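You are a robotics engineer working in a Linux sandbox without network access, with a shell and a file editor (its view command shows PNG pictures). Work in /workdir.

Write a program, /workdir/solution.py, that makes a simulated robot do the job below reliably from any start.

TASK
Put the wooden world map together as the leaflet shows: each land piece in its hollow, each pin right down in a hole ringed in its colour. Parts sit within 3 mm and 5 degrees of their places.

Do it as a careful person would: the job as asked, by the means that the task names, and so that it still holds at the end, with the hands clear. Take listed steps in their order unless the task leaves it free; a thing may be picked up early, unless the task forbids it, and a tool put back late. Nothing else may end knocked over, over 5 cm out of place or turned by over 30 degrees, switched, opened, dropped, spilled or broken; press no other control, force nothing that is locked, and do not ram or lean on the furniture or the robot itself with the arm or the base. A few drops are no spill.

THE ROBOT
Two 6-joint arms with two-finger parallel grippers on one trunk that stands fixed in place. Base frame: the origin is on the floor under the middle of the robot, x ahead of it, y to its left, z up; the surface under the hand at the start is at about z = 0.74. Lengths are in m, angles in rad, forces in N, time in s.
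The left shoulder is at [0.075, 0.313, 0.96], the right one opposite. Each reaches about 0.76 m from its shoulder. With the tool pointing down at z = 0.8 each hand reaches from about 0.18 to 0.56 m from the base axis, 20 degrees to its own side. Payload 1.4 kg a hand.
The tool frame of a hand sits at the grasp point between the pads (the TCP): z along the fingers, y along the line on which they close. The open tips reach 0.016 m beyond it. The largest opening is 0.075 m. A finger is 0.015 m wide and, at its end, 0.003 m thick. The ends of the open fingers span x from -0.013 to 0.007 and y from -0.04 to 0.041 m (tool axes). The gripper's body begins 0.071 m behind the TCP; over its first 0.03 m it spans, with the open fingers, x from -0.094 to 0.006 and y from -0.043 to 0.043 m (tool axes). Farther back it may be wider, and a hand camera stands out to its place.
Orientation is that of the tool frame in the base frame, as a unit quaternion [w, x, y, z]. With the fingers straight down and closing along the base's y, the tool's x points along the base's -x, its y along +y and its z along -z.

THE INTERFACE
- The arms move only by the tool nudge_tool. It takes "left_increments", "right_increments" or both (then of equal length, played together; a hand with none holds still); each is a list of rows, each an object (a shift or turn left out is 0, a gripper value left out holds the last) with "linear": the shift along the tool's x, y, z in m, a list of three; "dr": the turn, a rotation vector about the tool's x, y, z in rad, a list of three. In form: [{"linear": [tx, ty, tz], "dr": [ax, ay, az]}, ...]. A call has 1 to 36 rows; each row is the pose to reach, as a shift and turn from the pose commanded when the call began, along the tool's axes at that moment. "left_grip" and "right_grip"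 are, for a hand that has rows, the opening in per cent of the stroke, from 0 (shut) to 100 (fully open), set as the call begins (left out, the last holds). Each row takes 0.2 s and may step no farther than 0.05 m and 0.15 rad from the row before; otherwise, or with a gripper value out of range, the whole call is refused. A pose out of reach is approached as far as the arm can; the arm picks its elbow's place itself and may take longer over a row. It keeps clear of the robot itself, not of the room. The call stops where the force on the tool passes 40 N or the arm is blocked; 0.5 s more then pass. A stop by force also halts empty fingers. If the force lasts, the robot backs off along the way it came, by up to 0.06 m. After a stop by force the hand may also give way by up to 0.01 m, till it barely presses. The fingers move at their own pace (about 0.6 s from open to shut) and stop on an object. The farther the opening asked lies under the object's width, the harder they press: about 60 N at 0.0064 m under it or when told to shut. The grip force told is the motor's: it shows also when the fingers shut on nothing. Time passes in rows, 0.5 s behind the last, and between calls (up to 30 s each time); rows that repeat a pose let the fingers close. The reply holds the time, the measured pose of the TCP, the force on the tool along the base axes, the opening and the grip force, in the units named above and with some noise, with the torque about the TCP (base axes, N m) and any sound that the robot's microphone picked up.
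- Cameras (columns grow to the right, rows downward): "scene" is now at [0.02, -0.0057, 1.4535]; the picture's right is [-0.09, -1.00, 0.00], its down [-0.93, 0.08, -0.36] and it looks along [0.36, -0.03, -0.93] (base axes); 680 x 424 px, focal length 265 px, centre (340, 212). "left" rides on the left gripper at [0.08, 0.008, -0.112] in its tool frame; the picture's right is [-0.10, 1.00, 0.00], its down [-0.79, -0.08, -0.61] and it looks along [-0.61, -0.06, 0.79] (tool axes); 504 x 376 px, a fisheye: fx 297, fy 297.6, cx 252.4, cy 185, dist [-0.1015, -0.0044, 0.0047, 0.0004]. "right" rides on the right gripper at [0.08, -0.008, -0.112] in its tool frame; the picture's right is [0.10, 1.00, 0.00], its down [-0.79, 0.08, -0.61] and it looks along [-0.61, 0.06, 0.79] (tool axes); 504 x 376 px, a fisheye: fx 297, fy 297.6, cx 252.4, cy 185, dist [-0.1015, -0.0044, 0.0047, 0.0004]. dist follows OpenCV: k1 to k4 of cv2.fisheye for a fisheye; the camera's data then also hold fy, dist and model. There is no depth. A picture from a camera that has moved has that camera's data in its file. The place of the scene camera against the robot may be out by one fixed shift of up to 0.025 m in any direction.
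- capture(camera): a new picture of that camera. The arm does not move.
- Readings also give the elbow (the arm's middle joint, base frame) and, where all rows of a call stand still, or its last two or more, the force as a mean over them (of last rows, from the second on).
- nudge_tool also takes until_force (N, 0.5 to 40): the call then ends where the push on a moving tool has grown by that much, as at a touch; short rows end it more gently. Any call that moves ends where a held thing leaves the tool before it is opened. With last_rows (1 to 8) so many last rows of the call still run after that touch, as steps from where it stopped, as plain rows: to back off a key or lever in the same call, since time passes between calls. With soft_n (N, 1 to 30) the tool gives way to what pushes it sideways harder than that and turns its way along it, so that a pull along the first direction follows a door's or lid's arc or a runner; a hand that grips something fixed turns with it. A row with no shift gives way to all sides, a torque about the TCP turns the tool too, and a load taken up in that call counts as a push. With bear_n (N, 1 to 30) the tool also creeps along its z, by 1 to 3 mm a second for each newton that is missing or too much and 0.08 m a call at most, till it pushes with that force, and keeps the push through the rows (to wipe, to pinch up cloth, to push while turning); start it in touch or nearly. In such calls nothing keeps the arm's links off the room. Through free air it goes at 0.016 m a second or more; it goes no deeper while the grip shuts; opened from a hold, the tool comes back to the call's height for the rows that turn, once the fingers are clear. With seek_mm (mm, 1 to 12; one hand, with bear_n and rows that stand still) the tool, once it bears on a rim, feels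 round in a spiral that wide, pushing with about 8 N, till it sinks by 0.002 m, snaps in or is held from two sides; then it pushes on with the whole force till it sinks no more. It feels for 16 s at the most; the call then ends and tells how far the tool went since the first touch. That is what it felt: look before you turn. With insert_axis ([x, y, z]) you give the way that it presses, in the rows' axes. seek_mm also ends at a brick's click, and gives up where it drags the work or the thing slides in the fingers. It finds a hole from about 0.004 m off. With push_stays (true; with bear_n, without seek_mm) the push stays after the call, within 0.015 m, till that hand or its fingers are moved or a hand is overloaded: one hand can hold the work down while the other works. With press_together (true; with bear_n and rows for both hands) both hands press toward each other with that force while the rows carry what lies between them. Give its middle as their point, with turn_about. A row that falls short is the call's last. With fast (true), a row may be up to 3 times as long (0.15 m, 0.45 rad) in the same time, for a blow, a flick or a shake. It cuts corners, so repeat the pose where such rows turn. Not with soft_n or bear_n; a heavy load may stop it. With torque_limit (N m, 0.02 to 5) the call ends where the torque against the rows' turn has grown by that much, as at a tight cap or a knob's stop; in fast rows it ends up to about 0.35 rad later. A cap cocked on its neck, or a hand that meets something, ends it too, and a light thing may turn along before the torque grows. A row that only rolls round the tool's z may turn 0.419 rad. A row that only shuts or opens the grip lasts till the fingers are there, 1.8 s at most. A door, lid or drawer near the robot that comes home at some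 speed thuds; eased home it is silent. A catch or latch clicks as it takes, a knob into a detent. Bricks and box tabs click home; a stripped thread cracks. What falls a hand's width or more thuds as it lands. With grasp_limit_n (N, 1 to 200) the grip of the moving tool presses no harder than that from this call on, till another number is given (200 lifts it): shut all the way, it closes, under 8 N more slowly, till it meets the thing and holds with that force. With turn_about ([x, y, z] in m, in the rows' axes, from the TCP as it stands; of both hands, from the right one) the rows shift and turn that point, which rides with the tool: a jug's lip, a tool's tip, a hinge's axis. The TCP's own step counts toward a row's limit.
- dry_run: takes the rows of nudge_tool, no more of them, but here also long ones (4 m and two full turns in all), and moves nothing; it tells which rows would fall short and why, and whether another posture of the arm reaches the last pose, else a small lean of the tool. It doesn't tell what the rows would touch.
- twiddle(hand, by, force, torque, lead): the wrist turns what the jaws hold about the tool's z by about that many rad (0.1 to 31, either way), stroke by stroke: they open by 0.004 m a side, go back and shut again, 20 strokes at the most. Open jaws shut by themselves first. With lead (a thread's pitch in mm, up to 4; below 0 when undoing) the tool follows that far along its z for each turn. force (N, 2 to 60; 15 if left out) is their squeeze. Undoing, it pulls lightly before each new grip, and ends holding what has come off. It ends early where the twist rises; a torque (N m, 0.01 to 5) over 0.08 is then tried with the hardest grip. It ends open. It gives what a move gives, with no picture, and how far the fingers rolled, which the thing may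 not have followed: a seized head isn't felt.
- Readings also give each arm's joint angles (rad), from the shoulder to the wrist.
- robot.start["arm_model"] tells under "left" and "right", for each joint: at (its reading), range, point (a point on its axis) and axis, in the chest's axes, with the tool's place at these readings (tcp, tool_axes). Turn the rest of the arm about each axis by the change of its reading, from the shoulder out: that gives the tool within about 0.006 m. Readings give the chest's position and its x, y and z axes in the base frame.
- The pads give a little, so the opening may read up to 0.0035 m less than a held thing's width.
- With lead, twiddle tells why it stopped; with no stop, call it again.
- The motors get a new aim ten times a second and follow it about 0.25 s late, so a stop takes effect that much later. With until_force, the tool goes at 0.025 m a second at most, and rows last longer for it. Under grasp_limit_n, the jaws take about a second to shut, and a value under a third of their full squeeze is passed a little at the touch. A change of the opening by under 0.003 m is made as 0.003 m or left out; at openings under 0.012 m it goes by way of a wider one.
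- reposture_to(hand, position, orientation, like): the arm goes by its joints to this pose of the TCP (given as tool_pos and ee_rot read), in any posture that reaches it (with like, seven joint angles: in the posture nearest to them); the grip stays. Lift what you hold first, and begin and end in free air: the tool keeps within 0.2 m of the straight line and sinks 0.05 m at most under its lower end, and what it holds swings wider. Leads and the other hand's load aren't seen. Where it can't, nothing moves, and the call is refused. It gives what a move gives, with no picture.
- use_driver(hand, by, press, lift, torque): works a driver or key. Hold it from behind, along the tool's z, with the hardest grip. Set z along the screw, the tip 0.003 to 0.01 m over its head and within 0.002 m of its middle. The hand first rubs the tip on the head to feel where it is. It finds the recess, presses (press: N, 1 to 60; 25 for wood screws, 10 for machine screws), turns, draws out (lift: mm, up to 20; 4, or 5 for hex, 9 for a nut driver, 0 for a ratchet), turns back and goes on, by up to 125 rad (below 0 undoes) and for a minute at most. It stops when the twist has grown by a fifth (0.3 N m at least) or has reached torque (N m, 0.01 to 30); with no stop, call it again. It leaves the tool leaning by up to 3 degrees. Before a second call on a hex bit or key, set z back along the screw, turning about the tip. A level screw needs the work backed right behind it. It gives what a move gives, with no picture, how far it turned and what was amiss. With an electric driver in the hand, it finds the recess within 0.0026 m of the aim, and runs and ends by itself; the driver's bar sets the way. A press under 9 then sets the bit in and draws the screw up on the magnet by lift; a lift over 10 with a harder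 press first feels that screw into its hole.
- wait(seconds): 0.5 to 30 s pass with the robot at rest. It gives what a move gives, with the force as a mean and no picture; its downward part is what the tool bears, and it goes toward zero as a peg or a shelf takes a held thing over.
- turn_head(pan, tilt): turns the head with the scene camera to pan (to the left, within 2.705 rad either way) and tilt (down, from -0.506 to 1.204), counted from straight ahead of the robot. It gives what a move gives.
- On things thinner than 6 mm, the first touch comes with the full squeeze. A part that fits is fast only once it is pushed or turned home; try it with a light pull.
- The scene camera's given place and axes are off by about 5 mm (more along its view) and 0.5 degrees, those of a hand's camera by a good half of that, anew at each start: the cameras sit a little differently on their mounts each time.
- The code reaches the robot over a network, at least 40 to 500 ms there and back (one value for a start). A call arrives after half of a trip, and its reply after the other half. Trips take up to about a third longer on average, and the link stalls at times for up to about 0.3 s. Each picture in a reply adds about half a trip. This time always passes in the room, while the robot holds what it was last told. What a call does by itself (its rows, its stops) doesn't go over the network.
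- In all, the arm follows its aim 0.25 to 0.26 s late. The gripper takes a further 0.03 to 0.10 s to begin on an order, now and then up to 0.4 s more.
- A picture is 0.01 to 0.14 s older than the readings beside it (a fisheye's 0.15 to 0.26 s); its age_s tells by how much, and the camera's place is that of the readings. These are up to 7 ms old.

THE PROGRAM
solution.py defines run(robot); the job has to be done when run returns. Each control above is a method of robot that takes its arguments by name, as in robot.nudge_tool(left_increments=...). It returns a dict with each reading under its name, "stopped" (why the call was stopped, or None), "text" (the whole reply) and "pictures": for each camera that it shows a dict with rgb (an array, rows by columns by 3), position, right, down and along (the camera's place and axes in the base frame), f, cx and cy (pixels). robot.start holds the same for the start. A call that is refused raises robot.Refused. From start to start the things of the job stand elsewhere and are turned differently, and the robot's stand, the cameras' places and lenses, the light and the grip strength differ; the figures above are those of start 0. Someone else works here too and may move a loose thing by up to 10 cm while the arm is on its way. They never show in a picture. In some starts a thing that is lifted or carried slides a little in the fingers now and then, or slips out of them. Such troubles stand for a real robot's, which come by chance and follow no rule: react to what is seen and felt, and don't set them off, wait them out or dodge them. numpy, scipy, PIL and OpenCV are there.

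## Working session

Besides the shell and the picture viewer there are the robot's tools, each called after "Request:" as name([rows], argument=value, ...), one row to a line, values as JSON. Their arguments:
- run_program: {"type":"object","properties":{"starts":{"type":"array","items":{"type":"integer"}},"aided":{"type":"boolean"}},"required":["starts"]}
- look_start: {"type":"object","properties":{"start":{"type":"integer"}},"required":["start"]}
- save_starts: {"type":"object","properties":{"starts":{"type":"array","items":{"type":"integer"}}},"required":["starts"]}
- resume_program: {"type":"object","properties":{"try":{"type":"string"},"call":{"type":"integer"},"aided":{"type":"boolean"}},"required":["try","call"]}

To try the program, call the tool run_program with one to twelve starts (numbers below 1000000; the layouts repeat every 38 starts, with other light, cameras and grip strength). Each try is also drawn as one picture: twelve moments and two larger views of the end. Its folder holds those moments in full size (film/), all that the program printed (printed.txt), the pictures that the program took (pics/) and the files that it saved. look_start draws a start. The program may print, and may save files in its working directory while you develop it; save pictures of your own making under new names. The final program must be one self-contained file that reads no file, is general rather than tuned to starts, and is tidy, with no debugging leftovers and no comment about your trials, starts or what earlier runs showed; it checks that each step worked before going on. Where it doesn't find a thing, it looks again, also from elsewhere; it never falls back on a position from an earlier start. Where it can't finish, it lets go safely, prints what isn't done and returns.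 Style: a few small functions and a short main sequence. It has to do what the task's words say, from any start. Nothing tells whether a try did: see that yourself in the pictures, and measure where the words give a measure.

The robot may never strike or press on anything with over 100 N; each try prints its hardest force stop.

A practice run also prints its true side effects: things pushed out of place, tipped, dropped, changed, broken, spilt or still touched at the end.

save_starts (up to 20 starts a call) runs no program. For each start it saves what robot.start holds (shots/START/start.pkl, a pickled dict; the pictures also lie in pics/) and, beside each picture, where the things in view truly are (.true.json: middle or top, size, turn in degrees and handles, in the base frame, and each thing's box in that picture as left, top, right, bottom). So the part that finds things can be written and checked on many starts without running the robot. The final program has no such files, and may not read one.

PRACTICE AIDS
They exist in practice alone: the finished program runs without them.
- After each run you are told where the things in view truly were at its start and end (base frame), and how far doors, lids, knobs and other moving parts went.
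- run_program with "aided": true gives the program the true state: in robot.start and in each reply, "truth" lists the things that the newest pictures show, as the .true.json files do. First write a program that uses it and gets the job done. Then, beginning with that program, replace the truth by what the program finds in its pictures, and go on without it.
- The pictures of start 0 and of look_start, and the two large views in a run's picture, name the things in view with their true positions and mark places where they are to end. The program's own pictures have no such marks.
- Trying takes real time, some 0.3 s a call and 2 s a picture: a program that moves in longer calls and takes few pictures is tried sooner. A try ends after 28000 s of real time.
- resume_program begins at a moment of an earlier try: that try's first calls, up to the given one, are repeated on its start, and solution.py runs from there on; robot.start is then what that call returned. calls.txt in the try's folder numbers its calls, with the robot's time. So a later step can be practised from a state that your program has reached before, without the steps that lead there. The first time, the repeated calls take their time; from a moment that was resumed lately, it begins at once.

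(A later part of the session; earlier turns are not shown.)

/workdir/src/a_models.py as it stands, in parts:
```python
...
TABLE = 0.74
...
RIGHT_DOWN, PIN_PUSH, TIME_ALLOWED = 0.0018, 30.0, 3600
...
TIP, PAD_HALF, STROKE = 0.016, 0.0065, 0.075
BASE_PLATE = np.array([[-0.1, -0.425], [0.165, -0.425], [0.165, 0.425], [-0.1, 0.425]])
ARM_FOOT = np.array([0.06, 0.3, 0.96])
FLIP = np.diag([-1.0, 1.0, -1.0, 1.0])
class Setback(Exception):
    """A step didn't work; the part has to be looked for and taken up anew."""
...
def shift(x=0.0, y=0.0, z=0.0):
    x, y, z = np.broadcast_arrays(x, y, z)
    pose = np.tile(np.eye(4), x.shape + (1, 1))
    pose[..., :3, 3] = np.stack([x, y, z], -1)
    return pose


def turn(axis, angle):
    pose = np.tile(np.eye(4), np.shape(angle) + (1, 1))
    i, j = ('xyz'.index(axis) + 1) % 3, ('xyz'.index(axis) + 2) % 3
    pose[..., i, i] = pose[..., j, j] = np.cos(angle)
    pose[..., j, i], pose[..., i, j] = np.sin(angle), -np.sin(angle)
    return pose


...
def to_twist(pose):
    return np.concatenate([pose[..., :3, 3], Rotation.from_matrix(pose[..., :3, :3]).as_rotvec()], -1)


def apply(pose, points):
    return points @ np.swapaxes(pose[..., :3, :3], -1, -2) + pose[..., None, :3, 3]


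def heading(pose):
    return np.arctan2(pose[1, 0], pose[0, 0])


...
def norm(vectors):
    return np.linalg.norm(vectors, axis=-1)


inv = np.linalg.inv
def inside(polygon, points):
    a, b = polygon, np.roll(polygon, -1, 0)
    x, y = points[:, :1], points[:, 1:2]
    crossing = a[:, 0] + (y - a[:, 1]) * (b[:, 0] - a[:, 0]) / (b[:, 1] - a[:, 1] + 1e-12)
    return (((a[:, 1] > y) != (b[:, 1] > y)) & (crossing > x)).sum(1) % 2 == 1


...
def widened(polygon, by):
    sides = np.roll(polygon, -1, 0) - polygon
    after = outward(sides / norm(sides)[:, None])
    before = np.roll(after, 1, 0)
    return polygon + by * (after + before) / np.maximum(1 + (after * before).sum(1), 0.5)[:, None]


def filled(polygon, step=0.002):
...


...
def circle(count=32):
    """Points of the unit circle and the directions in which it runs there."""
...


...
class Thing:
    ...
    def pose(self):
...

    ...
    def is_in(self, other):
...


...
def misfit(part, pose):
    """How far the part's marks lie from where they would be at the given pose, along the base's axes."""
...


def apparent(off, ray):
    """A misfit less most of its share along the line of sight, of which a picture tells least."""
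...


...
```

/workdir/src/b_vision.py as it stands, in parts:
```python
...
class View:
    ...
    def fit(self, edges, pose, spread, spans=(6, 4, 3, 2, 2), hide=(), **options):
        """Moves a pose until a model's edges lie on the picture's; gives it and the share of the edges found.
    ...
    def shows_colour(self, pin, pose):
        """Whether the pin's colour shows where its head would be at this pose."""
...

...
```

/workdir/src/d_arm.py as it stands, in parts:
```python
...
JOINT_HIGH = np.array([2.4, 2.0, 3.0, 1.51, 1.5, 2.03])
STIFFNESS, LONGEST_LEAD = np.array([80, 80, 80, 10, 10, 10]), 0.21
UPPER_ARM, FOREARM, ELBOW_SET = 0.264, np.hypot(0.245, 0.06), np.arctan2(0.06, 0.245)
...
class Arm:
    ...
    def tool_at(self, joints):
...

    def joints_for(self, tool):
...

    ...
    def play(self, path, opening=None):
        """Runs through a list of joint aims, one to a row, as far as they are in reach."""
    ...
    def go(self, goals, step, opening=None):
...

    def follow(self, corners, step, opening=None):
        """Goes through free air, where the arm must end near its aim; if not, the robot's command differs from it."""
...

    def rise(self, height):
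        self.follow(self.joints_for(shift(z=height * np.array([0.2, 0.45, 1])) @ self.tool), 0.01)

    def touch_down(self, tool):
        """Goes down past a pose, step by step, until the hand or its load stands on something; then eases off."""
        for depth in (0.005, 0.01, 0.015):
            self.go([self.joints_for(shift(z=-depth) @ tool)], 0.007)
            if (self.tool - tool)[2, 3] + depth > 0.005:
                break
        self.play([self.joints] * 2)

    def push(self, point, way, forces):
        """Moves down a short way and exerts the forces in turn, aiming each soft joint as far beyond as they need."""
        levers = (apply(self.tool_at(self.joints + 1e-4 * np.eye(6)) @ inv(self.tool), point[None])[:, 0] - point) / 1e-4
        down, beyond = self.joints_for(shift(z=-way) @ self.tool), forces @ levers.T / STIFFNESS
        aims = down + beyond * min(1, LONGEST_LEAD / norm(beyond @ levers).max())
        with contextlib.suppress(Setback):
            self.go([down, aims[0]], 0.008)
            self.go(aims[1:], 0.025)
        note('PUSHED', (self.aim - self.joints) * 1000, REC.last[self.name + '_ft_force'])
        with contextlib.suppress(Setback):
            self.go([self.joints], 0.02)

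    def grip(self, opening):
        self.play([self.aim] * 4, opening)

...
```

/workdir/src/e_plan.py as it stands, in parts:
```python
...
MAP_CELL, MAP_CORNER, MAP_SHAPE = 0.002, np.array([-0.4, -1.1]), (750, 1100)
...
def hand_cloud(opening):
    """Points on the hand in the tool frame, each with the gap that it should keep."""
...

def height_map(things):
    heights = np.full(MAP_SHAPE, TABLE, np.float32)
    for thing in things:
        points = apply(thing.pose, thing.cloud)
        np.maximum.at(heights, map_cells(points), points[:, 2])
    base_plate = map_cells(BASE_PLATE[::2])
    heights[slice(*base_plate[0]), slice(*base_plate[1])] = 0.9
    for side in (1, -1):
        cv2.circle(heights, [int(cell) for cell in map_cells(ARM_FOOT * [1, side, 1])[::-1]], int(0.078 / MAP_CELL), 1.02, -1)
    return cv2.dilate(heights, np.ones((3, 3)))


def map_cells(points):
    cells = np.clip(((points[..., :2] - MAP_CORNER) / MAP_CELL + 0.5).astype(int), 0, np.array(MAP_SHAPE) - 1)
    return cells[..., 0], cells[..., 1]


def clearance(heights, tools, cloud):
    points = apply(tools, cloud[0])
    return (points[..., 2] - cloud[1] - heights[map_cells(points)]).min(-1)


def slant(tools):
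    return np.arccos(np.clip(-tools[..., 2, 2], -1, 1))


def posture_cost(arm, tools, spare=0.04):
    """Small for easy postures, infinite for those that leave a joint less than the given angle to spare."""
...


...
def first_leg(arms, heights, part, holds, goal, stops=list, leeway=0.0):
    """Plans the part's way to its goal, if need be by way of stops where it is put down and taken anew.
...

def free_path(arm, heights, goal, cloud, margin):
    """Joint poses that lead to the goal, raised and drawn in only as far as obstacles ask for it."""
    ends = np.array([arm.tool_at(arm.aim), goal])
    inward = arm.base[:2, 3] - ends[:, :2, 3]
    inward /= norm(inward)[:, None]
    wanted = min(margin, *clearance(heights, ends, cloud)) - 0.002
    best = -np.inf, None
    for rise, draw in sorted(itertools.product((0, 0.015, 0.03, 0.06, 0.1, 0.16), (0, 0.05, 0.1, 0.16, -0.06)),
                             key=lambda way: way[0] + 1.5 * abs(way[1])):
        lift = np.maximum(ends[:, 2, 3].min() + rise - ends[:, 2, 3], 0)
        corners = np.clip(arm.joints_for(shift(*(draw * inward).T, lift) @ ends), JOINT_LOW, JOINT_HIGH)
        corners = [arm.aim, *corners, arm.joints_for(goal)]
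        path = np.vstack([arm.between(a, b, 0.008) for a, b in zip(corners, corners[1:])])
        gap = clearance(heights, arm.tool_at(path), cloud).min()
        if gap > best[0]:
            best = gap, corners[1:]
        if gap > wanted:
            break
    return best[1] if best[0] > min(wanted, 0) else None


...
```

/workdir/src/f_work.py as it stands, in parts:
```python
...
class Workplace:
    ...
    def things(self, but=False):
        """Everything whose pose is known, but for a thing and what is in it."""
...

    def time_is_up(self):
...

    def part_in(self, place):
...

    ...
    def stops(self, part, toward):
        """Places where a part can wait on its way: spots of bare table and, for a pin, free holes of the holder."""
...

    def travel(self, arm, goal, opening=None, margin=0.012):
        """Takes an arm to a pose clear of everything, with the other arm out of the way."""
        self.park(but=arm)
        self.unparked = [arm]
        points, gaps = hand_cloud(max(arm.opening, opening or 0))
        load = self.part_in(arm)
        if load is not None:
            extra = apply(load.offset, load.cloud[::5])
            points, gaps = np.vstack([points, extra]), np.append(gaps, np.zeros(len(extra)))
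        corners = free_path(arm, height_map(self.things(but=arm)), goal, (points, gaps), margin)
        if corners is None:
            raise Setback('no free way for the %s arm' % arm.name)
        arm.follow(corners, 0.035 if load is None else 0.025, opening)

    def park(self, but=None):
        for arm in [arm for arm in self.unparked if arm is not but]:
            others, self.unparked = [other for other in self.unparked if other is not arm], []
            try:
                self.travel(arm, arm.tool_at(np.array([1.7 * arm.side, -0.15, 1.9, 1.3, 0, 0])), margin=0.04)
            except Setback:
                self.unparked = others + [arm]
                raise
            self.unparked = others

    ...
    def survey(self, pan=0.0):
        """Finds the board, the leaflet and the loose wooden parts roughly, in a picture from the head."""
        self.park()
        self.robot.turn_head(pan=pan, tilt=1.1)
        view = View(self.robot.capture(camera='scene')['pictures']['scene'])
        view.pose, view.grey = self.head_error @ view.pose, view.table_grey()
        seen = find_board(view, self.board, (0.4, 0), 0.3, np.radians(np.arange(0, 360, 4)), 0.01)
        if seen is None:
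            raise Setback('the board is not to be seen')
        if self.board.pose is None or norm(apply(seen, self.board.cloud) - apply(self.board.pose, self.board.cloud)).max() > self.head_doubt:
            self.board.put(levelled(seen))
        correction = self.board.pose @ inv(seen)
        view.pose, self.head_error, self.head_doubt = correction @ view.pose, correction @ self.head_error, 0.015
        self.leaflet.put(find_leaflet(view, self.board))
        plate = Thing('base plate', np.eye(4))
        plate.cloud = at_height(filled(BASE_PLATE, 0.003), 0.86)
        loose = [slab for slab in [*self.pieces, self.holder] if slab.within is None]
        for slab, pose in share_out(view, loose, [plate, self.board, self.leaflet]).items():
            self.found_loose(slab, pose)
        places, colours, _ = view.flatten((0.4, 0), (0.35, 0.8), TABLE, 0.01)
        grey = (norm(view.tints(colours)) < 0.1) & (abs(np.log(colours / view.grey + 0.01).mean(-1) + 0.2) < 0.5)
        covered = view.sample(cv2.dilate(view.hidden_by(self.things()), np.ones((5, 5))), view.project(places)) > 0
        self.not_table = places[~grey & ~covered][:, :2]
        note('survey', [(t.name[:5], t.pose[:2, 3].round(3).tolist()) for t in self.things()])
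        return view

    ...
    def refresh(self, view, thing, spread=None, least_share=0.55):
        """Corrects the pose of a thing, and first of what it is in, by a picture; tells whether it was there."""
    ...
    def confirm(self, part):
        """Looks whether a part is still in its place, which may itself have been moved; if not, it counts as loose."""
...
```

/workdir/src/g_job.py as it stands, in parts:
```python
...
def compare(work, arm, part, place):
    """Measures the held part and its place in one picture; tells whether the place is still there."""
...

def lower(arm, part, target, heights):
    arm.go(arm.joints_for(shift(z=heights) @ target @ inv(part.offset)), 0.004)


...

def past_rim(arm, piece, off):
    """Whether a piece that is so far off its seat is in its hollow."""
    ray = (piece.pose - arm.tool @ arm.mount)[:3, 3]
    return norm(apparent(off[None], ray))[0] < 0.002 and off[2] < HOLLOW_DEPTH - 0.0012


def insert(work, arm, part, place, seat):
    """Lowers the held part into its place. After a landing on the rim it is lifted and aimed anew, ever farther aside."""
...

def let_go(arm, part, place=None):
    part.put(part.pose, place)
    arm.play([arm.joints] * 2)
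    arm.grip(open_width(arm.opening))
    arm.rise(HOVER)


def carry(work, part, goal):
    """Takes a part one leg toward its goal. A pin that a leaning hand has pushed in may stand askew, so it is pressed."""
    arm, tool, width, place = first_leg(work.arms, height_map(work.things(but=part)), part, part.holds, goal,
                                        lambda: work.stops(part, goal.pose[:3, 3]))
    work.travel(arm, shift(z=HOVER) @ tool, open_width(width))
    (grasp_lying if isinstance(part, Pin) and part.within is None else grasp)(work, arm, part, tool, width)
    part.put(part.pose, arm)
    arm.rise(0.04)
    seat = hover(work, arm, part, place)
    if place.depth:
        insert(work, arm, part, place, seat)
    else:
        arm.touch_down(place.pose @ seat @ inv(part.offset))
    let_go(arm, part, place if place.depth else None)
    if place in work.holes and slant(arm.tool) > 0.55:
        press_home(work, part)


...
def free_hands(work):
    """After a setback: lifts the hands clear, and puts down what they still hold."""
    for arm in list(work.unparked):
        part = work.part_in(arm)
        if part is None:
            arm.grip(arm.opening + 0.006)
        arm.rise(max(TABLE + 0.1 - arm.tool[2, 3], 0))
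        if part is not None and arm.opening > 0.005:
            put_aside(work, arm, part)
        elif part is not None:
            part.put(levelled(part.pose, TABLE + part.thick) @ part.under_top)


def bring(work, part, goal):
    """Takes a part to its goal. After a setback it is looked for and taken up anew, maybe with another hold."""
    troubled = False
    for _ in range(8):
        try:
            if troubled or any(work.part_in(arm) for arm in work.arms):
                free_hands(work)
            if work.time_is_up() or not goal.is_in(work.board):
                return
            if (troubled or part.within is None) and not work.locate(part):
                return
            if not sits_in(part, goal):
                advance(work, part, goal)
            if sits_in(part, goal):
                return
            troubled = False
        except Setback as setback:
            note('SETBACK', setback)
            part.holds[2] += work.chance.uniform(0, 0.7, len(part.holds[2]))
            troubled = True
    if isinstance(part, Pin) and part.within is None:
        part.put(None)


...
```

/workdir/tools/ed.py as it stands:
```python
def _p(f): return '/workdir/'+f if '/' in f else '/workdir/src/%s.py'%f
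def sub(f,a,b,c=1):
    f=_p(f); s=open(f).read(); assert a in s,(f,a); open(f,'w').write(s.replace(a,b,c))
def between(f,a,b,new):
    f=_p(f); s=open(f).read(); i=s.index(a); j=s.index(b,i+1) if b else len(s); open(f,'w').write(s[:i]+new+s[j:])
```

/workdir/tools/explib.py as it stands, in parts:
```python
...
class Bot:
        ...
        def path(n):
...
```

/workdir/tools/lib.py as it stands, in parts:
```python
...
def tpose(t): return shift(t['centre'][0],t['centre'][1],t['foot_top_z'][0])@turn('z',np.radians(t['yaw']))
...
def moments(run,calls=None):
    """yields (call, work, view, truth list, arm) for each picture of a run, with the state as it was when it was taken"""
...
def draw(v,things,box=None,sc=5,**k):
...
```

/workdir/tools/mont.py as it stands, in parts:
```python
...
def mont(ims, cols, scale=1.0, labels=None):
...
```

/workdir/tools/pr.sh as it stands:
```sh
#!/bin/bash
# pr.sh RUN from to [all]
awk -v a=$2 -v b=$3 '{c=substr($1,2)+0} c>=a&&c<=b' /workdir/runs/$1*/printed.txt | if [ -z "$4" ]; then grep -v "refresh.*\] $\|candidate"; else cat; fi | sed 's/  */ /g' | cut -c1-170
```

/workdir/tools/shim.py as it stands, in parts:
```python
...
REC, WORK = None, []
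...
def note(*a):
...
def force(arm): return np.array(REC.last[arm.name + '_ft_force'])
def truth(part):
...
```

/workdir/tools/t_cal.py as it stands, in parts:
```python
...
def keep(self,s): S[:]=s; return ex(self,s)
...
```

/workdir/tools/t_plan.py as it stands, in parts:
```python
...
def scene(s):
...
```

```bash
cd /workdir && cat tools/lib.py tools/view.py tools/t_log.py tools/t_track.py; ls tools/*.py | head -80; cat tools/shim.py 2>/dev/null
```

```text
import glob,pickle,sys,json
for _f in sorted(glob.glob('/workdir/src/[a-z]_*.py')): exec(compile(open(_f).read(),_f,'exec'))
np.set_printoptions(precision=2, suppress=True, linewidth=220)
def note(*a): print('   ',*a)
def load_pic(png):
    d=json.load(open(png[:-4]+'.json')); d['rgb']=cv2.imread(png)[...,::-1].copy(); return d
def truth_of(start):
    out={}
    for f in glob.glob(f'/workdir/shots/{start%38}/pics/*.true.json'):
        d=json.load(open(f))
        for t in [v for v in d.values() if isinstance(v,list)][0]: out[(t['name'],tuple(t['centre']))]=t
    return list(out.values())
NAMES={'Greenland':'greenland piece','South America':'south america piece','North America':'north america piece','Australia':'australia piece','Europe':'europe piece','Africa':'africa piece','Asia':'asia piece','board':'map board'}
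def tpose(t): return shift(t['centre'][0],t['centre'][1],t['foot_top_z'][0])@turn('z',np.radians(t['yaw']))
def tw(a,b): return to_twist(inv(a)@b)*1000
class _R: pass
def pics_of(run): return sorted(glob.glob(f'/workdir/runs/{run}/pics/*.png'),key=lambda f:(int(f.split('/')[-1].split('_')[0]),f))
def truth(p): return ''
def moments(run,calls=None):
    """yields (call, work, view, truth list, arm) for each picture of a run, with the state as it was when it was taken"""
    start,log=pickle.load(open(f'/workdir/runs/{run}/log.pkl','rb')); states=pickle.load(open(f'/workdir/runs/{run}/states.pkl','rb'))
    r=_R(); r.start=start; w=Workplace(r); caps=[i for i,e in enumerate(log) if e[0]=='capture']; fs=pics_of(run)[-len(caps):]
    things,places=[w.board,w.holder,w.leaflet,*w.pieces,*w.pins],[*(p.hollow for p in w.pieces),*w.holes,*w.holder.holes,*w.arms,None]
    for i,f in zip(caps,fs):
        if i+1 not in states or calls is not None and i+1 not in calls: continue
        st=states[i+1]; cam=log[i][1]['camera']
        for t,(o,k) in zip(things,st['things']): t.offset,t.within=o,places[k]
        for a,d in zip(w.arms,st['arms']): vars(a).update(d)
        vars(w).update(st['work']); pic=dict(log[i][2]['pictures'][cam],rgb=cv2.imread(f)[...,::-1].copy())
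        if cam=='scene':
            v=View(pic); v.pose,v.grey=w.head_error@v.pose,v.table_grey(); a=None
        else:
            a=w.arms[cam=='right']; v=View(pic,a.tool@a.mount); v.cover_hand(a.tool,a.opening); v.grey=a.grey
        yield i+1,w,v,log[i][2].get('truth') or [],a
def draw(v,things,box=None,sc=5,**k):
    im=cv2.resize((255*(v.rgb/255.)**0.8).clip(0,255).astype('uint8')[...,::-1],None,fx=sc,fy=sc,interpolation=cv2.INTER_CUBIC)
    for t,pose in things:
        P=v.project(apply(pose,t.edges(apply(inv(pose),v.pose[None,:3,3])[0],**k)[:,:3]))
        for p,b in zip(P,v.sample(v.blind,P[None])[0]): cv2.circle(im,tuple(int(c) for c in (p+.5)*sc),1,(255,0,255) if b else (0,255,0),-1)
        if isinstance(t,Pin): cv2.circle(im,tuple(int(c) for c in (v.project(apply(pose,t.marks))[0]+.5)*sc),3,(255,255,0),1)
    if box:
        c=np.int32(np.clip(P.mean(0),box,np.array(v.rgb.shape[1::-1])-box)); im=im[(c[1]-box)*sc:(c[1]+box)*sc,(c[0]-box)*sc:(c[0]+box)*sc]
    return im
import sys,cv2,glob
sys.path.insert(0,'/workdir/tools')
from mont import mont
# view.py run cols scale idx...
run=glob.glob(f'/workdir/runs/{sys.argv[1]}*')[0]; cols=int(sys.argv[2]); sc=float(sys.argv[3])
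fs=sorted(glob.glob(run+'/pics/*.png'),key=lambda f:(int(f.split('/')[-1].split('_')[0]),f))
sel=[]
for a in sys.argv[4:]:
    if ':' in a: sel+=fs[slice(*[int(x) if x else None for x in a.split(':')])]
    else: sel.append(fs[int(a)])
ims=[cv2.imread(f) for f in sel]
ims=[i if 'scene' in f else i[::-1,::-1] for i,f in zip(ims,sel)]
ims=[(255*(i/255.)**0.8).astype('uint8') for i in ims]
cv2.imwrite('/workdir/v/m.png',mont(ims,cols,sc,[str(fs.index(f))+' '+f.split('/')[-1] for f in sel]))
print(len(fs))
import pickle,sys; sys.path.insert(0,'tools')
from lib import *
s,log=pickle.load(open(f'/workdir/runs/{sys.argv[1]}/log.pkl','rb')); side=sys.argv[2]
for i in range(int(sys.argv[3])-1,int(sys.argv[4])):
    n,k,r=log[i]
    if side+'_tool_pos' in r: print(i+1,r[side+'_tool_pos'],r[side+'_ft_force'],r[side+'_width'],len(k.get(side+'_increments',[])),r[side+'_joint angles'],r['time_s'],r['stopped'],np.array(k[side+'_increments'][-1]['linear'])*1000 if side+'_increments' in k else '',[r[q] for q in r if 'reach' in q])
    else: print(i+1,n,k)
import pickle,sys,glob
s,log=pickle.load(open(glob.glob(f'/workdir/runs/{sys.argv[1]}*')[0]+'/log.pkl','rb')); prev=None
for i in range(int(sys.argv[2]),min(int(sys.argv[3]),len(log))):
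    n,k,r=log[i]
    T=[(t['name'][:10],t['centre'],t['yaw'],t['tilt']) for t in (r.get('truth') or []) if any(t['name'].startswith(a) for a in sys.argv[4:])] if n=='capture' else []
    if T and T!=prev: print(i+1,*T); prev=T
tools/ba_board.py
tools/ba_finger.py
tools/ba_joint.py
tools/ba_piece.py
tools/build.py
tools/cam.py
tools/crop.py
tools/ed.py
tools/edge.py
tools/exp1.py
tools/exp2.py
tools/exp3.py
tools/exp4.py
tools/exp5.py
tools/explib.py
tools/init_model.py
tools/kin.py
tools/kinfit.py
tools/lib.py
tools/mont.py
tools/rectv.py
tools/rep.py
tools/replay.py
tools/shim.py
tools/t_bite.py
tools/t_cal.py
tools/t_chk.py
tools/t_class.py
tools/t_det.py
tools/t_hand.py
tools/t_holds.py
tools/t_ins.py
tools/t_inset.py
tools/t_land.py
tools/t_log.py
tools/t_mount.py
tools/t_over.py
tools/t_pin0.py
tools/t_pin1.py
tools/t_plan.py
tools/t_press.py
tools/t_pressplan.py
tools/t_res.py
tools/t_seat.py
tools/t_side.py
tools/t_stat.py
tools/t_tilt.py
tools/t_track.py
tools/t_xy.py
tools/t_z.py
tools/view.py
tools/x_neg.py
tools/x_self.py
tools/x_tilt.py

# ================================================================ development shim
import pickle as _pickle, traceback as _traceback, time as _time
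np.set_printoptions(precision=2, suppress=True, linewidth=220)
_run, _bring, _get_bearings = run, bring, get_bearings
class _Stop(BaseException): pass
class _Recorder:
    def __init__(s, robot):
        s.r = robot; s.start = robot.start; s.Refused = robot.Refused; s.log = []; s.truth = {}; s.last = robot.start
        s.npic = len(robot.start.get('pictures', {})); s.states = {}; s.setbacks = 0
        if RESUME: s.start = dict(robot.start, pictures={c: dict(p, rgb=np.zeros((376, 504, 3), np.uint8)) for c, p in RESUME['cameras'].items()})
    def __getattr__(s, name):
        def call(**k):
            if len(s.log) >= MAX_CALLS or s.setbacks >= MAX_SETBACKS: raise _Stop()
            try: out = getattr(s.r, name)(**k)
            except s.Refused as e:
                s.log.append((name, dict(k), str(e))); print('REFUSED', name, e); raise
            rec = dict(out); rec['text'] = rec.get('text', '')[:3000 * (name != 'capture')]; rec['pictures'] = {c: {a: b for a, b in p.items() if a != 'rgb'} for c, p in out.get('pictures', {}).items()}
            s.log.append((name, _pickle.loads(_pickle.dumps(k)), rec)); s.npic += len(rec['pictures'])
            if 'left_tool_pos' in out: s.last = out
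            if out.get('truth'): s.truth = out['truth']
            if out.get('stopped'): print('   [%d] STOPPED' % len(s.log), out['stopped'])
            for line in out.get('text', '').splitlines():
                if 'sound' in line or 'heard' in line: print('   [%d] SOUND' % len(s.log), line)
            if name == 'capture' and WORK: s.states[len(s.log)] = snapshot(WORK[0])
            return out
        return call
REC, WORK = None, []
def _everything(w): return [w.board, w.holder, w.leaflet, *w.pieces, *w.pins], [*(p.hollow for p in w.pieces), *w.holes, *w.holder.holes, *w.arms, None]
def snapshot(w):
    things, places = _everything(w)
    return dict(things=[(t.offset, places.index(t.within)) for t in things], arms=[{k: v for k, v in vars(a).items() if k != 'robot'} for a in w.arms],
                work=dict(head_error=w.head_error, head_doubt=w.head_doubt, not_table=w.not_table), unparked=[w.arms.index(a) for a in w.unparked],
                cameras={c: {a: b for a, b in p.items() if a != 'rgb'} for c, p in REC.start['pictures'].items()})
def restore(w, state):
    things, places = _everything(w)
    for t, (offset, k) in zip(things, state['things']): t.offset, t.within = offset, places[k]
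    for a, d in zip(w.arms, state['arms']): vars(a).update(d)
    vars(w).update(state['work']); w.unparked = [w.arms[k] for k in state['unparked']]
def get_bearings(work):
    WORK[:] = [work]
    if not RESUME: return _get_bearings(work)
    restore(work, RESUME); return True
def bring(work, part, goal):
    REC.states[len(REC.log)] = snapshot(work); note('BRING', part.name, goal.name, 'cpu %.0f' % _time.process_time())
    return _bring(work, part, goal)
def note(*a):
    REC.setbacks += a[0] == 'SETBACK'
    print('   [%d p%d t%.0f]' % (len(REC.log), REC.npic - 1, REC.last['time_s']), *a)
def force(arm): return np.array(REC.last[arm.name + '_ft_force'])
def truth(part):
    T = REC.truth if isinstance(REC.truth, list) else [t for v in REC.truth.values() for t in v]
    key = part.name.lower().replace(' pin', ' map pin')
    T = [t for t in T if t['name'].startswith(key)]
    if not T or part.pose is None: return ''
    t = min(T, key=lambda t: norm(np.array(t['centre']) - part.pose[:3, 3]))
    return 'T%s %s t%s' % (t['centre'][:2], t['foot_top_z'], t['tilt'])
def run(robot):
    global REC
    REC = _Recorder(robot); t0 = _time.time()
    try: _run(REC)
    except _Stop: print('BUDGET USED UP')
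    except Exception: print(_traceback.format_exc())
    if 'REPLAY' not in globals():
        _pickle.dump((REC.start, REC.log), open('log.pkl', 'wb')); _pickle.dump(REC.states, open('states.pkl', 'wb'))
    print(' ' * 2600 + '\nreal %.0f s, cpu %.0f s, setbacks %d' % (_time.time() - t0, _time.process_time(), REC.setbacks), 'undone', WORK and undone(WORK[0]))
```

```bash
cd /workdir && cp -r src src_v6 && cat > tools/t_under.py <<'E'
import sys; sys.path.insert(0,'/workdir/tools')
from t_plan import *
for s in range(38):
    w=scene(s); out=[]
    for t in w.things():
        P=apply(t.pose,t.cloud); U=P[inside(widened(BASE_PLATE,0.015),P)]
        if len(U): out.append('%s x%.3f y%.3f n%d/%d'%(t.name,U[:,0].min(),abs(U[:,1]).min(),len(U),len(P)))
    miss=[p.name for p in w.pieces if p.pose is None]
    if out or miss: print(s,out,miss)
E
python tools/t_under.py; tail -c 1500 runs/028_start246/printed.txt | grep -v '^ *$' | cut -c1-200; cat tools/x_self.py
```

```text
5 ['North America x0.177 y0.181 n27/4890'] []
10 ['North America x0.164 y0.164 n216/4890'] []
12 ['Asia x0.160 y0.421 n258/7662'] []
14 ['North America x0.168 y0.175 n147/4890'] []
16 ['North America x0.159 y0.260 n429/4890', 'Asia x0.175 y0.405 n39/7662'] []
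17 ['Asia x0.135 y0.365 n1563/7662'] []
18 ['Asia x0.159 y0.434 n63/7662'] []
22 ['North America x0.177 y0.293 n27/4890'] []
26 ['South America x0.174 y0.294 n90/2499', 'North America x0.163 y0.128 n333/4890'] []
28 ['North America x0.173 y0.152 n108/4890'] []
30 ['board x0.171 y0.044 n471/27694', 'Asia x0.180 y0.427 n3/7662'] []
35 ['board x0.157 y0.099 n978/27694', 'North America x0.169 y0.199 n186/4890', 'Asia x0.118 y0.411 n675/7662'] []
real 20 s, cpu 1 s, setbacks 0 undone []
def _run(robot):
    work = Workplace(robot); work.park(); arm = work.arms[0]
    def text(): return [l for l in REC.last['text'].splitlines() if not re.match(r'(left|right|chest|head|time)', l)]
    arm.go([np.array([-1.2381, 0.6, 0.882, 0.8, 0.02, 0.0261])], 0.035, 0.01)
    for q in ([-1.2381, 1.0653, 0.882, 0.5325, 0.02, 0.0261], [-1.2409, 1.0529, 0.9695, 0.4351, 0.0297, 0.0448], [-1.2425, 1.091, 0.9891, 0.3778, 0.0308, 0.0463]):
        row = to_twist(inv(forward(arm.base, arm.aim)) @ forward(arm.base, np.array(q)))
        print('DRY', robot.dry_run(left_increments=[dict(linear=row[:3].tolist(), dr=row[3:].tolist())])['text'][:700])
        arm.go([np.array(q)], 0.008); print((arm.aim - arm.joints) * 1000, text())
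```

```bash
cd /workdir && cat tools/t_land.py; python tools/t_land.py 027 025 | cut -c1-200 | head -90
```

```text
import sys,re,glob
import numpy as np
rows=[]; uns=0; n=0
for d in sorted(sum([glob.glob('/workdir/runs/'+a+'*') for a in sys.argv[1:]],[])):
    cur=None; prev=''
    for l in open(d+'/printed.txt'):
        m=re.search(r'plan (\w+ pin) (\w+) to hole in (\w+).*hold (\d+) lean ([\d.]+)',l)
        if m: cur=[d[-3:],m[3][:3],int(m[4]),float(m[5]),[]]; rows.append(cur)
        elif ' plan ' in l: cur=None
        if 'INSERT' in l:
            n+=1
            if 'UNSEEN' in prev and 'pin ' not in prev.replace('pin holder',''): uns+=1; print('unseen',d[-3:],prev[:50]) if d[-3:] not in('246','293') else 0
            if cur: cur[4].append(np.array(re.search(r'pin \[(.*?)\]',l)[1].split(),float))
        prev=l
print(n,uns)
by={}
for r in rows:
    if len(r[4])<2: continue
    k=(r[1]=='pin',r[2]); by.setdefault(k,[]).append(r)
for k in sorted(by):
    print('holder' if k[0] else 'ring','hold',k[1],len(by[k]),'| in:',' '.join('%.1f/%.0f'%(np.hypot(*r[4][1][:2]),r[4][1][2]) for r in by[k][:7]),'| miss:',' '.join('%.1f/%.0f'%(np.hypot(*o[:2]),o[2]) for r in by[k] for o in r[4][1:6] if (o[2]>10.2 or np.hypot(*o[:2])>4) and o[2]<14))
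496 28
ring hold 0 30 | in: 0.6/9 1.4/12 0.7/7 0.3/8 0.6/7 0.5/7 2.3/10 | miss: 1.4/12 2.3/10 2.5/11 1.2/11 1.4/12 1.8/11 1.2/11 2.0/11 2.4/11 2.6/11 1.7/11 1.5/11 1.5/11
ring hold 1 2 | in: 0.2/7 0.8/7 | miss: 
ring hold 2 8 | in: 0.7/5 0.4/6 2.9/11 0.2/7 0.3/6 0.2/9 0.2/7 | miss: 2.9/11
ring hold 3 9 | in: 7.2/12 0.4/7 0.2/8 0.2/9 0.5/8 1.5/8 8.9/11 | miss: 7.2/12 8.9/11 4.3/11
ring hold 4 14 | in: 1.2/-2 0.6/0 8.0/12 0.8/9 0.2/9 12.4/7 1.4/8 | miss: 8.0/12 12.4/7 11.5/11 11.8/12 12.9/12
ring hold 7 3 | in: 0.7/7 0.3/9 1.8/8 | miss: 
ring hold 9 1 | in: 0.6/9 | miss: 
ring hold 17 1 | in: 6.7/14 | miss: 2.6/10
holder hold 0 4 | in: 0.8/-0 0.4/-0 0.3/0 0.7/-0 | miss: 
holder hold 9 3 | in: 13.2/12 14.8/12 12.7/11 | miss: 13.2/12 14.8/12 12.7/11
holder hold 17 1 | in: 1.1/2 | miss: 
```

```bash
cd /workdir && cat > /tmp/e1.py <<'E'
import sys; sys.path.insert(0,'/workdir/tools')
from ed import *
sub('a_models',"BASE_PLATE = np.array([[-0.1, -0.425], [0.165, -0.425], [0.165, 0.425], [-0.1, 0.425]])\n",
"BASE_PLATE = np.array([[-0.1, -0.44], [0.165, -0.44], [0.165, 0.44], [-0.1, 0.44]])\nPLATE_UNDERSIDE, PLATE_TOP = 0.785, 0.86\n")
between('e_plan','def height_map(things):','def map_cells(','''def height_map(things):
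    heights = np.full(MAP_SHAPE, TABLE, np.float32)
    for thing in things:
        points = apply(thing.pose, thing.cloud)
        np.maximum.at(heights, map_cells(points), points[:, 2])
    return cv2.dilate(heights, np.ones((3, 3)))


''')
between('e_plan','def clearance(','def slant(','''def gaps_under(heights, tools, cloud):
    """How far each point of a cloud is above what is under it. The robot's base plate overhangs the table."""
    points = apply(tools, cloud[0])
    x, y, z = points[..., 0], abs(points[..., 1]), points[..., 2]
    at_plate = (x < BASE_PLATE[2, 0]) & (y < BASE_PLATE[2, 1]) & (z > PLATE_UNDERSIDE)
    at_foot = (x - ARM_FOOT[0]) ** 2 + (y - ARM_FOOT[1]) ** 2 < 0.08 ** 2
    robot = np.where(at_foot, ARM_FOOT[2] + 0.06, at_plate * (PLATE_TOP + 0.04))
    return z - cloud[1] - np.maximum(heights[map_cells(points)], robot)


def clearance(heights, tools, cloud):
    return gaps_under(heights, tools, cloud).min(-1)


''')
sub('e_plan','''def free_path(arm, heights, goal, cloud, margin):
    """Joint poses that lead to the goal, raised and drawn in only as far as obstacles ask for it."""
    ends = np.array([arm.tool_at(arm.aim), goal])
''','''def way_out(arm, heights, height, cloud):
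    """How far a load has to be drawn aside before it can rise by that height: out from under the base plate."""
    for reach in np.arange(0, 0.12, 0.01):
        asides = reach * circle(16)[0]
        ways = shift(*np.moveaxis(np.linspace(0, 1.2, 13)[:, None, None] * asides, -1, 0), LOW_LIFT) @ arm.tool
        ways = np.concatenate([ways, shift(z=height - LOW_LIFT) @ ways[8:]])
        gaps = np.where(np.isfinite(posture_cost(arm, ways, 0)), clearance(heights, ways, cloud), -1).min(0)
        if gaps.max() > 0:
            return asides[gaps.argmax()]
    return np.zeros(2)


def free_path(arm, heights, goal, cloud, margin):
    """Joint poses that lead to the goal, raised and drawn in only as far as obstacles ask for it."""
    ends = np.array([arm.tool_at(arm.aim), goal])
    avoidable = gaps_under(heights, ends, cloud).min(0) > -0.02
    cloud = [column[avoidable] for column in cloud]
''')
between('d_arm','    def rise(self, height):','    def touch_down(','''    def rise(self, height, aside=(0, 0)):
        low = min(height / 2, LOW_LIFT)
        way = np.array([[0, 0, 0.4 * low], [0, 0, low], [*aside, low], [*aside, height]])
        self.follow(self.joints_for(shift(*way.T) @ self.tool), 0.01)

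''')
between('d_arm','    def push(self','    def grip(','''    def lead(self, point, forces):
        """How far each soft joint has to be aimed beyond its place to exert each of the forces at a point."""
        levers = (apply(self.tool_at(self.joints + 1e-4 * np.eye(6)) @ inv(self.tool), point[None])[:, 0] - point) / 1e-4
        beyond = np.array(forces) @ levers.T / STIFFNESS
        return beyond * LONGEST_LEAD / max(norm(beyond @ levers).max(), LONGEST_LEAD)

    def push(self, point, way, forces):
        """Moves down a short way, exerts the forces in turn and eases off again, all in one go."""
        down = self.joints_for(shift(z=-way) @ self.tool)
        corners = [self.aim, down, *down + self.lead(point, forces), down]
        steps = [0.008, 0.012] + [0.03] * len(forces)
        with contextlib.suppress(Setback):
            self.play(np.vstack([self.between(*leg) for leg in zip(corners, corners[1:], steps)]))
        note('PUSHED', (self.aim - self.joints) * 1000, REC.last[self.name + '_ft_force'], len(REC.log[-1][1][self.name + '_increments']))
        with contextlib.suppress(Setback):
            self.go([self.joints], 0.02)

''')
sub('d_arm',"STIFFNESS, LONGEST_LEAD = np.array([80, 80, 80, 10, 10, 10]), 0.21","STIFFNESS, LONGEST_LEAD, LOW_LIFT = np.array([80, 80, 80, 10, 10, 10]), 0.21, 0.02")
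between('f_work','    def travel(self','    def park(','''    def bulk(self, arm, opening):
        """Points on a hand and on what it holds, each with the gap that it should keep."""
        points, gaps = hand_cloud(opening)
        load = [apply(inv(arm.tool) @ part.pose, part.cloud[::5]) for part in self.things() if part.is_in(arm)]
        points = np.vstack([points, *load])
        return points, np.pad(gaps, (0, len(points) - len(gaps)))

    def lift(self, arm, height):
        arm.rise(height, way_out(arm, height_map(self.things(but=arm)), height, self.bulk(arm, arm.opening)))

    def travel(self, arm, goal, opening=None, margin=0.012):
        """Takes an arm to a pose clear of everything, with the other arm out of the way."""
        self.park(but=arm)
        self.unparked = [arm]
        cloud = self.bulk(arm, max(arm.opening, opening or 0))
        corners = free_path(arm, height_map(self.things(but=arm)), goal, cloud, margin)
        if corners is None:
            raise Setback('no free way for the %s arm' % arm.name)
        arm.follow(corners, 0.025 if self.part_in(arm) else 0.035, opening)

''')
sub('f_work',"filled(BASE_PLATE, 0.003), 0.86)","filled(BASE_PLATE, 0.003), PLATE_TOP)")
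between('g_job','def lower(','def past_rim(','''def lower(arm, part, target, heights, force=0.0):
    """Takes the held part to each height above a target in turn, then bears straight down on it with a light force."""
    aims = arm.joints_for(shift(z=heights) @ target @ inv(part.offset))
    arm.go([*aims, aims[-1] + arm.lead(part.pose[:3, 3], [0, 0, -force])], 0.004)


def measure(work, arm, part, place, seat):
    """How far the held part is from its seat, along the base's axes."""
    if not compare(work, arm, part, place):
        raise Setback('the %s is not to be seen' % place.name)
    note('INSERT', part.name, misfit(part, place.pose @ seat).mean(0) * 1000, to_twist(inv(place.pose @ seat) @ part.pose)[3:] * 1000, force(arm), truth(part))
    return misfit(part, place.pose @ seat).mean(0)


''')
between('g_job','def past_rim(','def let_go(','''def land_piece(work, arm, piece, hollow, seat, target, attempt):
    """Sets a piece down at a target; gives how far it is off its seat if it has landed on the rim, else None."""
    lower(arm, piece, target, (hollow.depth + 0.008, hollow.depth - 0.001, -0.008))
    off = measure(work, arm, piece, hollow, seat)
    ray = (piece.pose - arm.tool @ arm.mount)[:3, 3]
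    return None if norm(apparent(off[None], ray))[0] < 0.002 and off[2] < hollow.depth - 0.0012 else off


def land_pin(work, arm, pin, hole, seat, target, attempt):
    """Sets a pin's point down at a target and pushes it in; gives how far it is off its seat if it missed, else None."""
    lower(arm, pin, target, hole.depth + np.array([0.008, -0.001, -0.005]), force=5)
    off = measure(work, arm, pin, hole, seat)
    if hole.colour is None:
        if off[2] < hole.depth / 2:
            return None
    elif off[2] < hole.depth + min(0.0006 * attempt - 0.0024, 0) and norm(off[:2]) < 0.006:
        arm.push(pin.pose[:3, 3], off[2], [[0, 0, -PIN_PUSH]] * 5)
        before, off = off, measure(work, arm, pin, hole, seat)
        if off[2] < max(before[2] - 0.002, 0.7 * hole.depth) and norm(off[:2]) < 0.008:
            return None
    if norm(off[:2]) < 0.004:
        return off
    arm.rise(max(hole.depth - off[2], 0) + 0.01)
    lower(arm, pin, target, hole.depth + np.array([0.01, 0.003]))
    return measure(work, arm, pin, hole, seat)


def insert(work, arm, part, place, seat):
    """Lowers the held part into its place. After a landing on the rim it is lifted and aimed anew, ever farther aside."""
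    target = place.pose @ seat
    lower(arm, part, target, [place.depth + 0.003])
    off = measure(work, arm, part, place, seat)
    for attempt in range(14):
        aside = 0.14 * place.depth * np.sqrt(max(attempt - 1, 0)) * circle(13)[0][5 * attempt % 13]
        yaw = heading(inv(place.pose @ seat) @ part.pose)
        target = shift(*0.8 * (aside - off[:2])) @ target @ turn('z', -0.8 * yaw)
        off = (land_pin if isinstance(part, Pin) else land_piece)(work, arm, part, place, seat, target, attempt)
        if off is None:
            return
    raise Setback("the %s doesn't go into the %s" % (part.name, place.name))


''')
sub('g_job','''    arm, tool, width, place = first_leg(work.arms, height_map(work.things(but=part)), part, part.holds, goal,
                                        lambda: work.stops(part, goal.pose[:3, 3]))
''','''    heights = height_map(thing for thing in work.things() if thing is not part)
    arm, tool, width, place = first_leg(work.arms, heights, part, part.holds, goal, lambda: work.stops(part, goal.pose[:3, 3]))
''')
sub('g_job',"    arm.rise(0.04)\n    seat","    work.lift(arm, 0.04)\n    seat")
sub('g_job',"        arm.rise(max(TABLE + 0.1 - arm.tool[2, 3], 0))","        work.lift(arm, max(TABLE + 0.1 - arm.tool[2, 3], 0))")
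sub('g_job','''            if work.time_is_up() or not goal.is_in(work.board):
''','''            if troubled and goal in work.holes and goal.is_in(work.board):
                work.confirm(goal.within)
            if work.time_is_up() or not goal.is_in(work.board):
''')
E
python /tmp/e1.py && grep -n "SETBACK" runs/027_start246/printed.txt | cut -c1-120; cat tools/t_over.py | head -40
```

```text
268:   [285 p103 t648] SETBACK the red pin doesn't go into the hole in North America
283:   [305 p106 t697] SETBACK the left arm stopped: stopped in row 4 (left hand): the held thing left the tool; the com
359:   [378 p123 t870] SETBACK the blue pin is no longer where it was
454:   [458 p145 t1074] SETBACK the red pin is no longer where it was
463:   [464 p147 t1085] SETBACK the red pin is no longer where it was
472:   [470 p149 t1096] SETBACK the red pin is no longer where it was
481:   [476 p151 t1106] SETBACK the red pin is no longer where it was
490:   [482 p153 t1118] SETBACK the red pin is no longer where it was
exec(open('/workdir/tools/lib.py').read())
import os
def overviews():
    for d in sorted(glob.glob('/workdir/runs/01[01]_start*')):
        yield int(d.split('start')[1]), load_pic(sorted(glob.glob(d+'/pics/*scene.png'))[1])
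if __name__=='__main__':
    from mont import mont
    ims=[]
    for s,p in list(overviews())[::3]:
        v=View(p); v.grey=v.table_grey()
        pl,c,seen=v.flatten((0.45,0),(0.4,0.8),TABLE,0.003)
        im=np.clip(c/v.grey*110,0,255).astype('uint8')[...,::-1].copy()
        for z,col in ((0.9,(0,0,255)),(0.8,(0,255,0))):
            q=at_height(rectangle(-0.1,0.165,0.425),z); e=v.pose[:3,3]; q=e+(q-e)*((TABLE-e[2])/(z-e[2]))
            cv2.polylines(im,[np.int32((q[:,:2]-pl[0,0,:2])/0.003)],True,col,1)
        ims.append(np.ascontiguousarray(im.transpose(1,0,2)[::-1,::-1]))
    cv2.imwrite('/workdir/v/m.png',mont(ims[:6],3,1.2))
```

```bash
cd /workdir && cat > tools/t_askew.py <<'E'
import sys; sys.path.insert(0,'/workdir/tools')
from lib import *
import lib
from mont import mont
lib.note=lambda *a:0
ims=[]
for c,w,v,T,a in moments('027_start246',range(376,483)):
    if a is None: continue
    for t in T:
        if 'map pin' in t['name'] and 8<t['tilt']<50:
            ps=[p for p in w.pins if p.within in w.holder.holes and norm(p.pose[:2,3]-t['centre'][:2])<0.012]
            if not ps or not w.refresh(v,w.holder): continue
            p=ps[0]; out=''
            p.offset=np.eye(4); ok=w.refresh(v,p); p.offset=np.eye(4)
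            pose,share=v.fit(p.edges,p.pose,[0.002]*3+[0.25,0.25,0.005,3],(10,8,6,4,3,2,2),foot=False)
            print(c,t['name'][:6],t['tilt'],(np.array(t['centre'])-p.pose[:3,3])*1000,'usual',ok,'wide %.2f'%share,v.shows_colour(p,pose),(apply(pose,np.array([[0,0,.003]]))[0]-p.pose[:3,3])*1000,'tilt %.0f'%np.degrees(np.arccos(pose[2,2])))
            ims.append(draw(v,[(p,pose)],40,4,foot=False))
cv2.imwrite('v/m.png',mont(ims[:15],5,0.8))
E
python tools/t_askew.py; bash tools/pr.sh 027_start246 370 380
```

```text
 [370 p121 t847] PUSHED [ -6.5 79.09 30.8 -264.48 32.81 -2.32] [1.1, -0.1, 28.4]
 [374 p122 t856] CHECK red pin [ 0.19 -0.05 -0.58] app 0.5 top -0.4 ang 45 T[0.27, -0.268] [0.761, 0.791] t0
 [374 p122 t856] BRING blue pin hole in North America cpu 29
 [374 p122 t856] plan blue pin left to hole in North America [ 0.26 -0.24] cost 0.91 hold 3 lean 0.45 leeway 0.0
 [378 p123 t870] refresh blue pin 0.00 [0. 0. 0. 0. 0. 0.] UNSEEN
 [378 p123 t870] SETBACK the blue pin is no longer where it wasTraceback (most recent call last):
  File "/workdir/tools/t_askew.py", line 18, in <module>
    cv2.imwrite('v/m.png',mont(ims[:15],5,0.8))
                          ~~~~^^^^^^^^^^^^^^^^
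  File "/workdir/tools/mont.py", line 4, in mont
    h=max(i.shape[0] for i in ims); w=max(i.shape[1] for i in ims)
ValueError: max() iterable argument is empty
```

View /workdir/v/m.png

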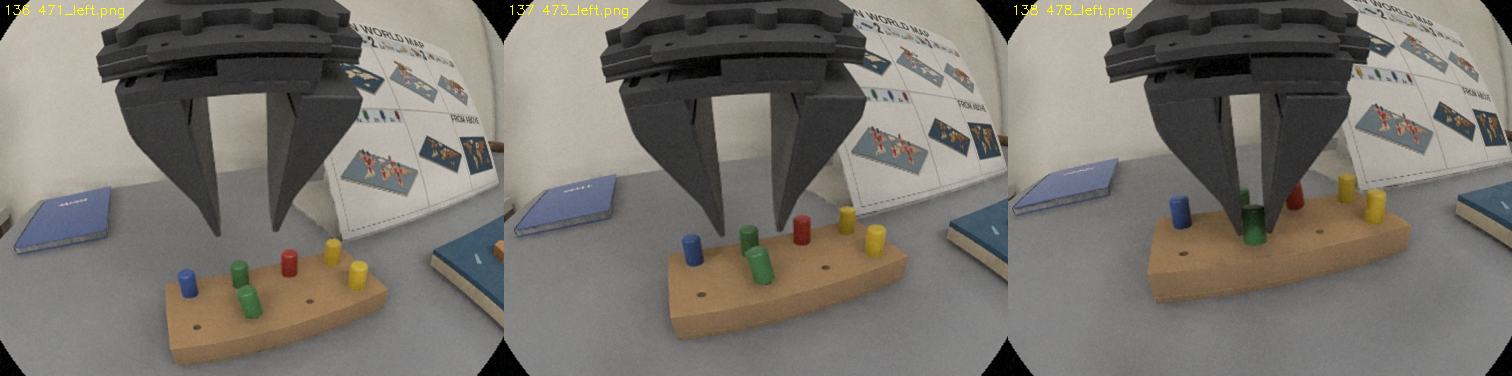

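```bash
cd /workdir && python tools/t_track.py 027_start246 370 485 red green | cut -c1-330 | sed -n '1,40p' | awk 'NR%3==1'; bash tools/pr.sh 027_start246 455 465 all
```

```text
374 ('greenland ', [0.233, -0.185, 0.761], 84.0, 0) ('green map ', [0.471, 0.237, 0.761], -93.0, 0) ('red map pi', [0.27, -0.268, 0.776], -91.0, 0) ('green map ', [0.506, 0.235, 0.761], -93.0, 0) ('red map pi', [0.505, 0.199, 0.761], -92.0, 0)
402 ('greenland ', [0.233, -0.185, 0.761], 84.0, 0) ('red map pi', [0.27, -0.264, 0.776], -88.0, 0)
427 ('greenland ', [0.233, -0.185, 0.761], 84.0, 0) ('green map ', [0.472, 0.243, 0.762], -76.0, 7) ('red map pi', [0.269, -0.264, 0.776], -88.0, 0) ('green map ', [0.508, 0.241, 0.761], -78.0, 0) ('red map pi', [0.503, 0.208, 0.765], -80.0, 20)
434 ('greenland ', [0.233, -0.185, 0.761], 84.0, 0) ('green map ', [0.353, -0.215, 0.779], -118.0, 6) ('red map pi', [0.269, -0.264, 0.776], -88.0, 0)
454 ('greenland ', [0.233, -0.185, 0.761], 84.0, 0) ('green map ', [0.352, -0.214, 0.771], -117.0, 0) ('red map pi', [0.269, -0.264, 0.776], -88.0, 0) ('red map pi', [0.502, 0.208, 0.765], -79.0, 20)
 [458 p145 t1074] refresh pin holder 1.00 [-0.92 -1.66 -1.07 8.24 -5.46 8.21] 
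 [458 p145 t1074] refresh red pin 0.13 [-0.07 -0.14 -0.07 0.21 -0.15 0. ] UNSEEN
 [458 p145 t1074] SETBACK the red pin is no longer where it was
 [462 p146 t1082] refresh pin holder 1.00 [-0.98 -0.28 2.31 -6.99 1.34 4.33] 
 [462 p146 t1082] refresh red pin 0.57 [-2.43 0.36 -1.84 -1.46 -9.06 0.06] 
 [462 p146 t1082] CHECK red pin [ 0.48 2.31 -1.81] app 2.8 top -1.3 ang 48 T[0.502, 0.208] [0.748, 0.782] t20
 [462 p146 t1082] refresh pin holder 1.00 [ 0. -0.02 0.04 0.31 0.39 0.16] 
 [462 p146 t1082] refresh red pin 0.79 [-0.95 -0.63 0.91 1.54 3.47 0.02] 
 [462 p146 t1082] plan red pin left to hole in Europe [ 0.25 -0.1 ] cost 0.46 hold 1 lean 0.15 leeway 0.0
 [464 p147 t1085] refresh pin holder 1.00 [-0.15 0.04 -2.05 4. 2.61 -2.33] 
 [464 p147 t1085] refresh red pin 0.17 [ 1.17 0.28 0.34 -0.27 1.83 0. ] UNSEEN
 [464 p147 t1085] SETBACK the red pin is no longer where it was
```

```bash
cd /workdir && sed -i "s/norm(p.pose\[:2,3\]-t\['centre'\]\[:2\])<0.012/t['name'].startswith(p.colour) and norm(p.pose[:2,3]-t['centre'][:2])<0.03/" tools/t_askew.py && python - <<'E'
import sys; sys.path.insert(0,'/workdir/tools')
from ed import *
sub('tools/t_askew.py',"(np.array(t['centre'])-p.pose[:3,3])*1000","min(((np.array(t['centre'])-(tpose(h)@o.offset)[:3,3])*1000 for h in T if h['name']=='pin holder' for o in w.holder.holes),key=norm)")
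E
python tools/t_askew.py
```

```text
Traceback (most recent call last):
  File "/workdir/tools/t_askew.py", line 16, in <module>
    print(c,t['name'][:6],t['tilt'],min(((np.array(t['centre'])-(tpose(h)@o.offset)[:3,3])*1000 for h in T if h['name']=='pin holder' for o in w.holder.holes),key=norm),'usual',ok,'wide %.2f'%share,v.shows_colour(p,pose),(apply(pose,np.array([[0,0,.003]]))[0]-p.pose[:3,3])*1000,'tilt %.0f'%np.degrees(np.arccos(pose[2,2])))
                                    ~~~^^^^^^^^^^^^^^^^^^^^^^^^^^^^^^^^^^^^^^^^^^^^^^^^^^^^^^^^^^^^^^^^^^^^^^^^^^^^^^^^^^^^^^^^^^^^^^^^^^^^^^^^^^^^^^^^^^^^^^^^^^^^^^^^^
ValueError: min() iterable argument is empty
```

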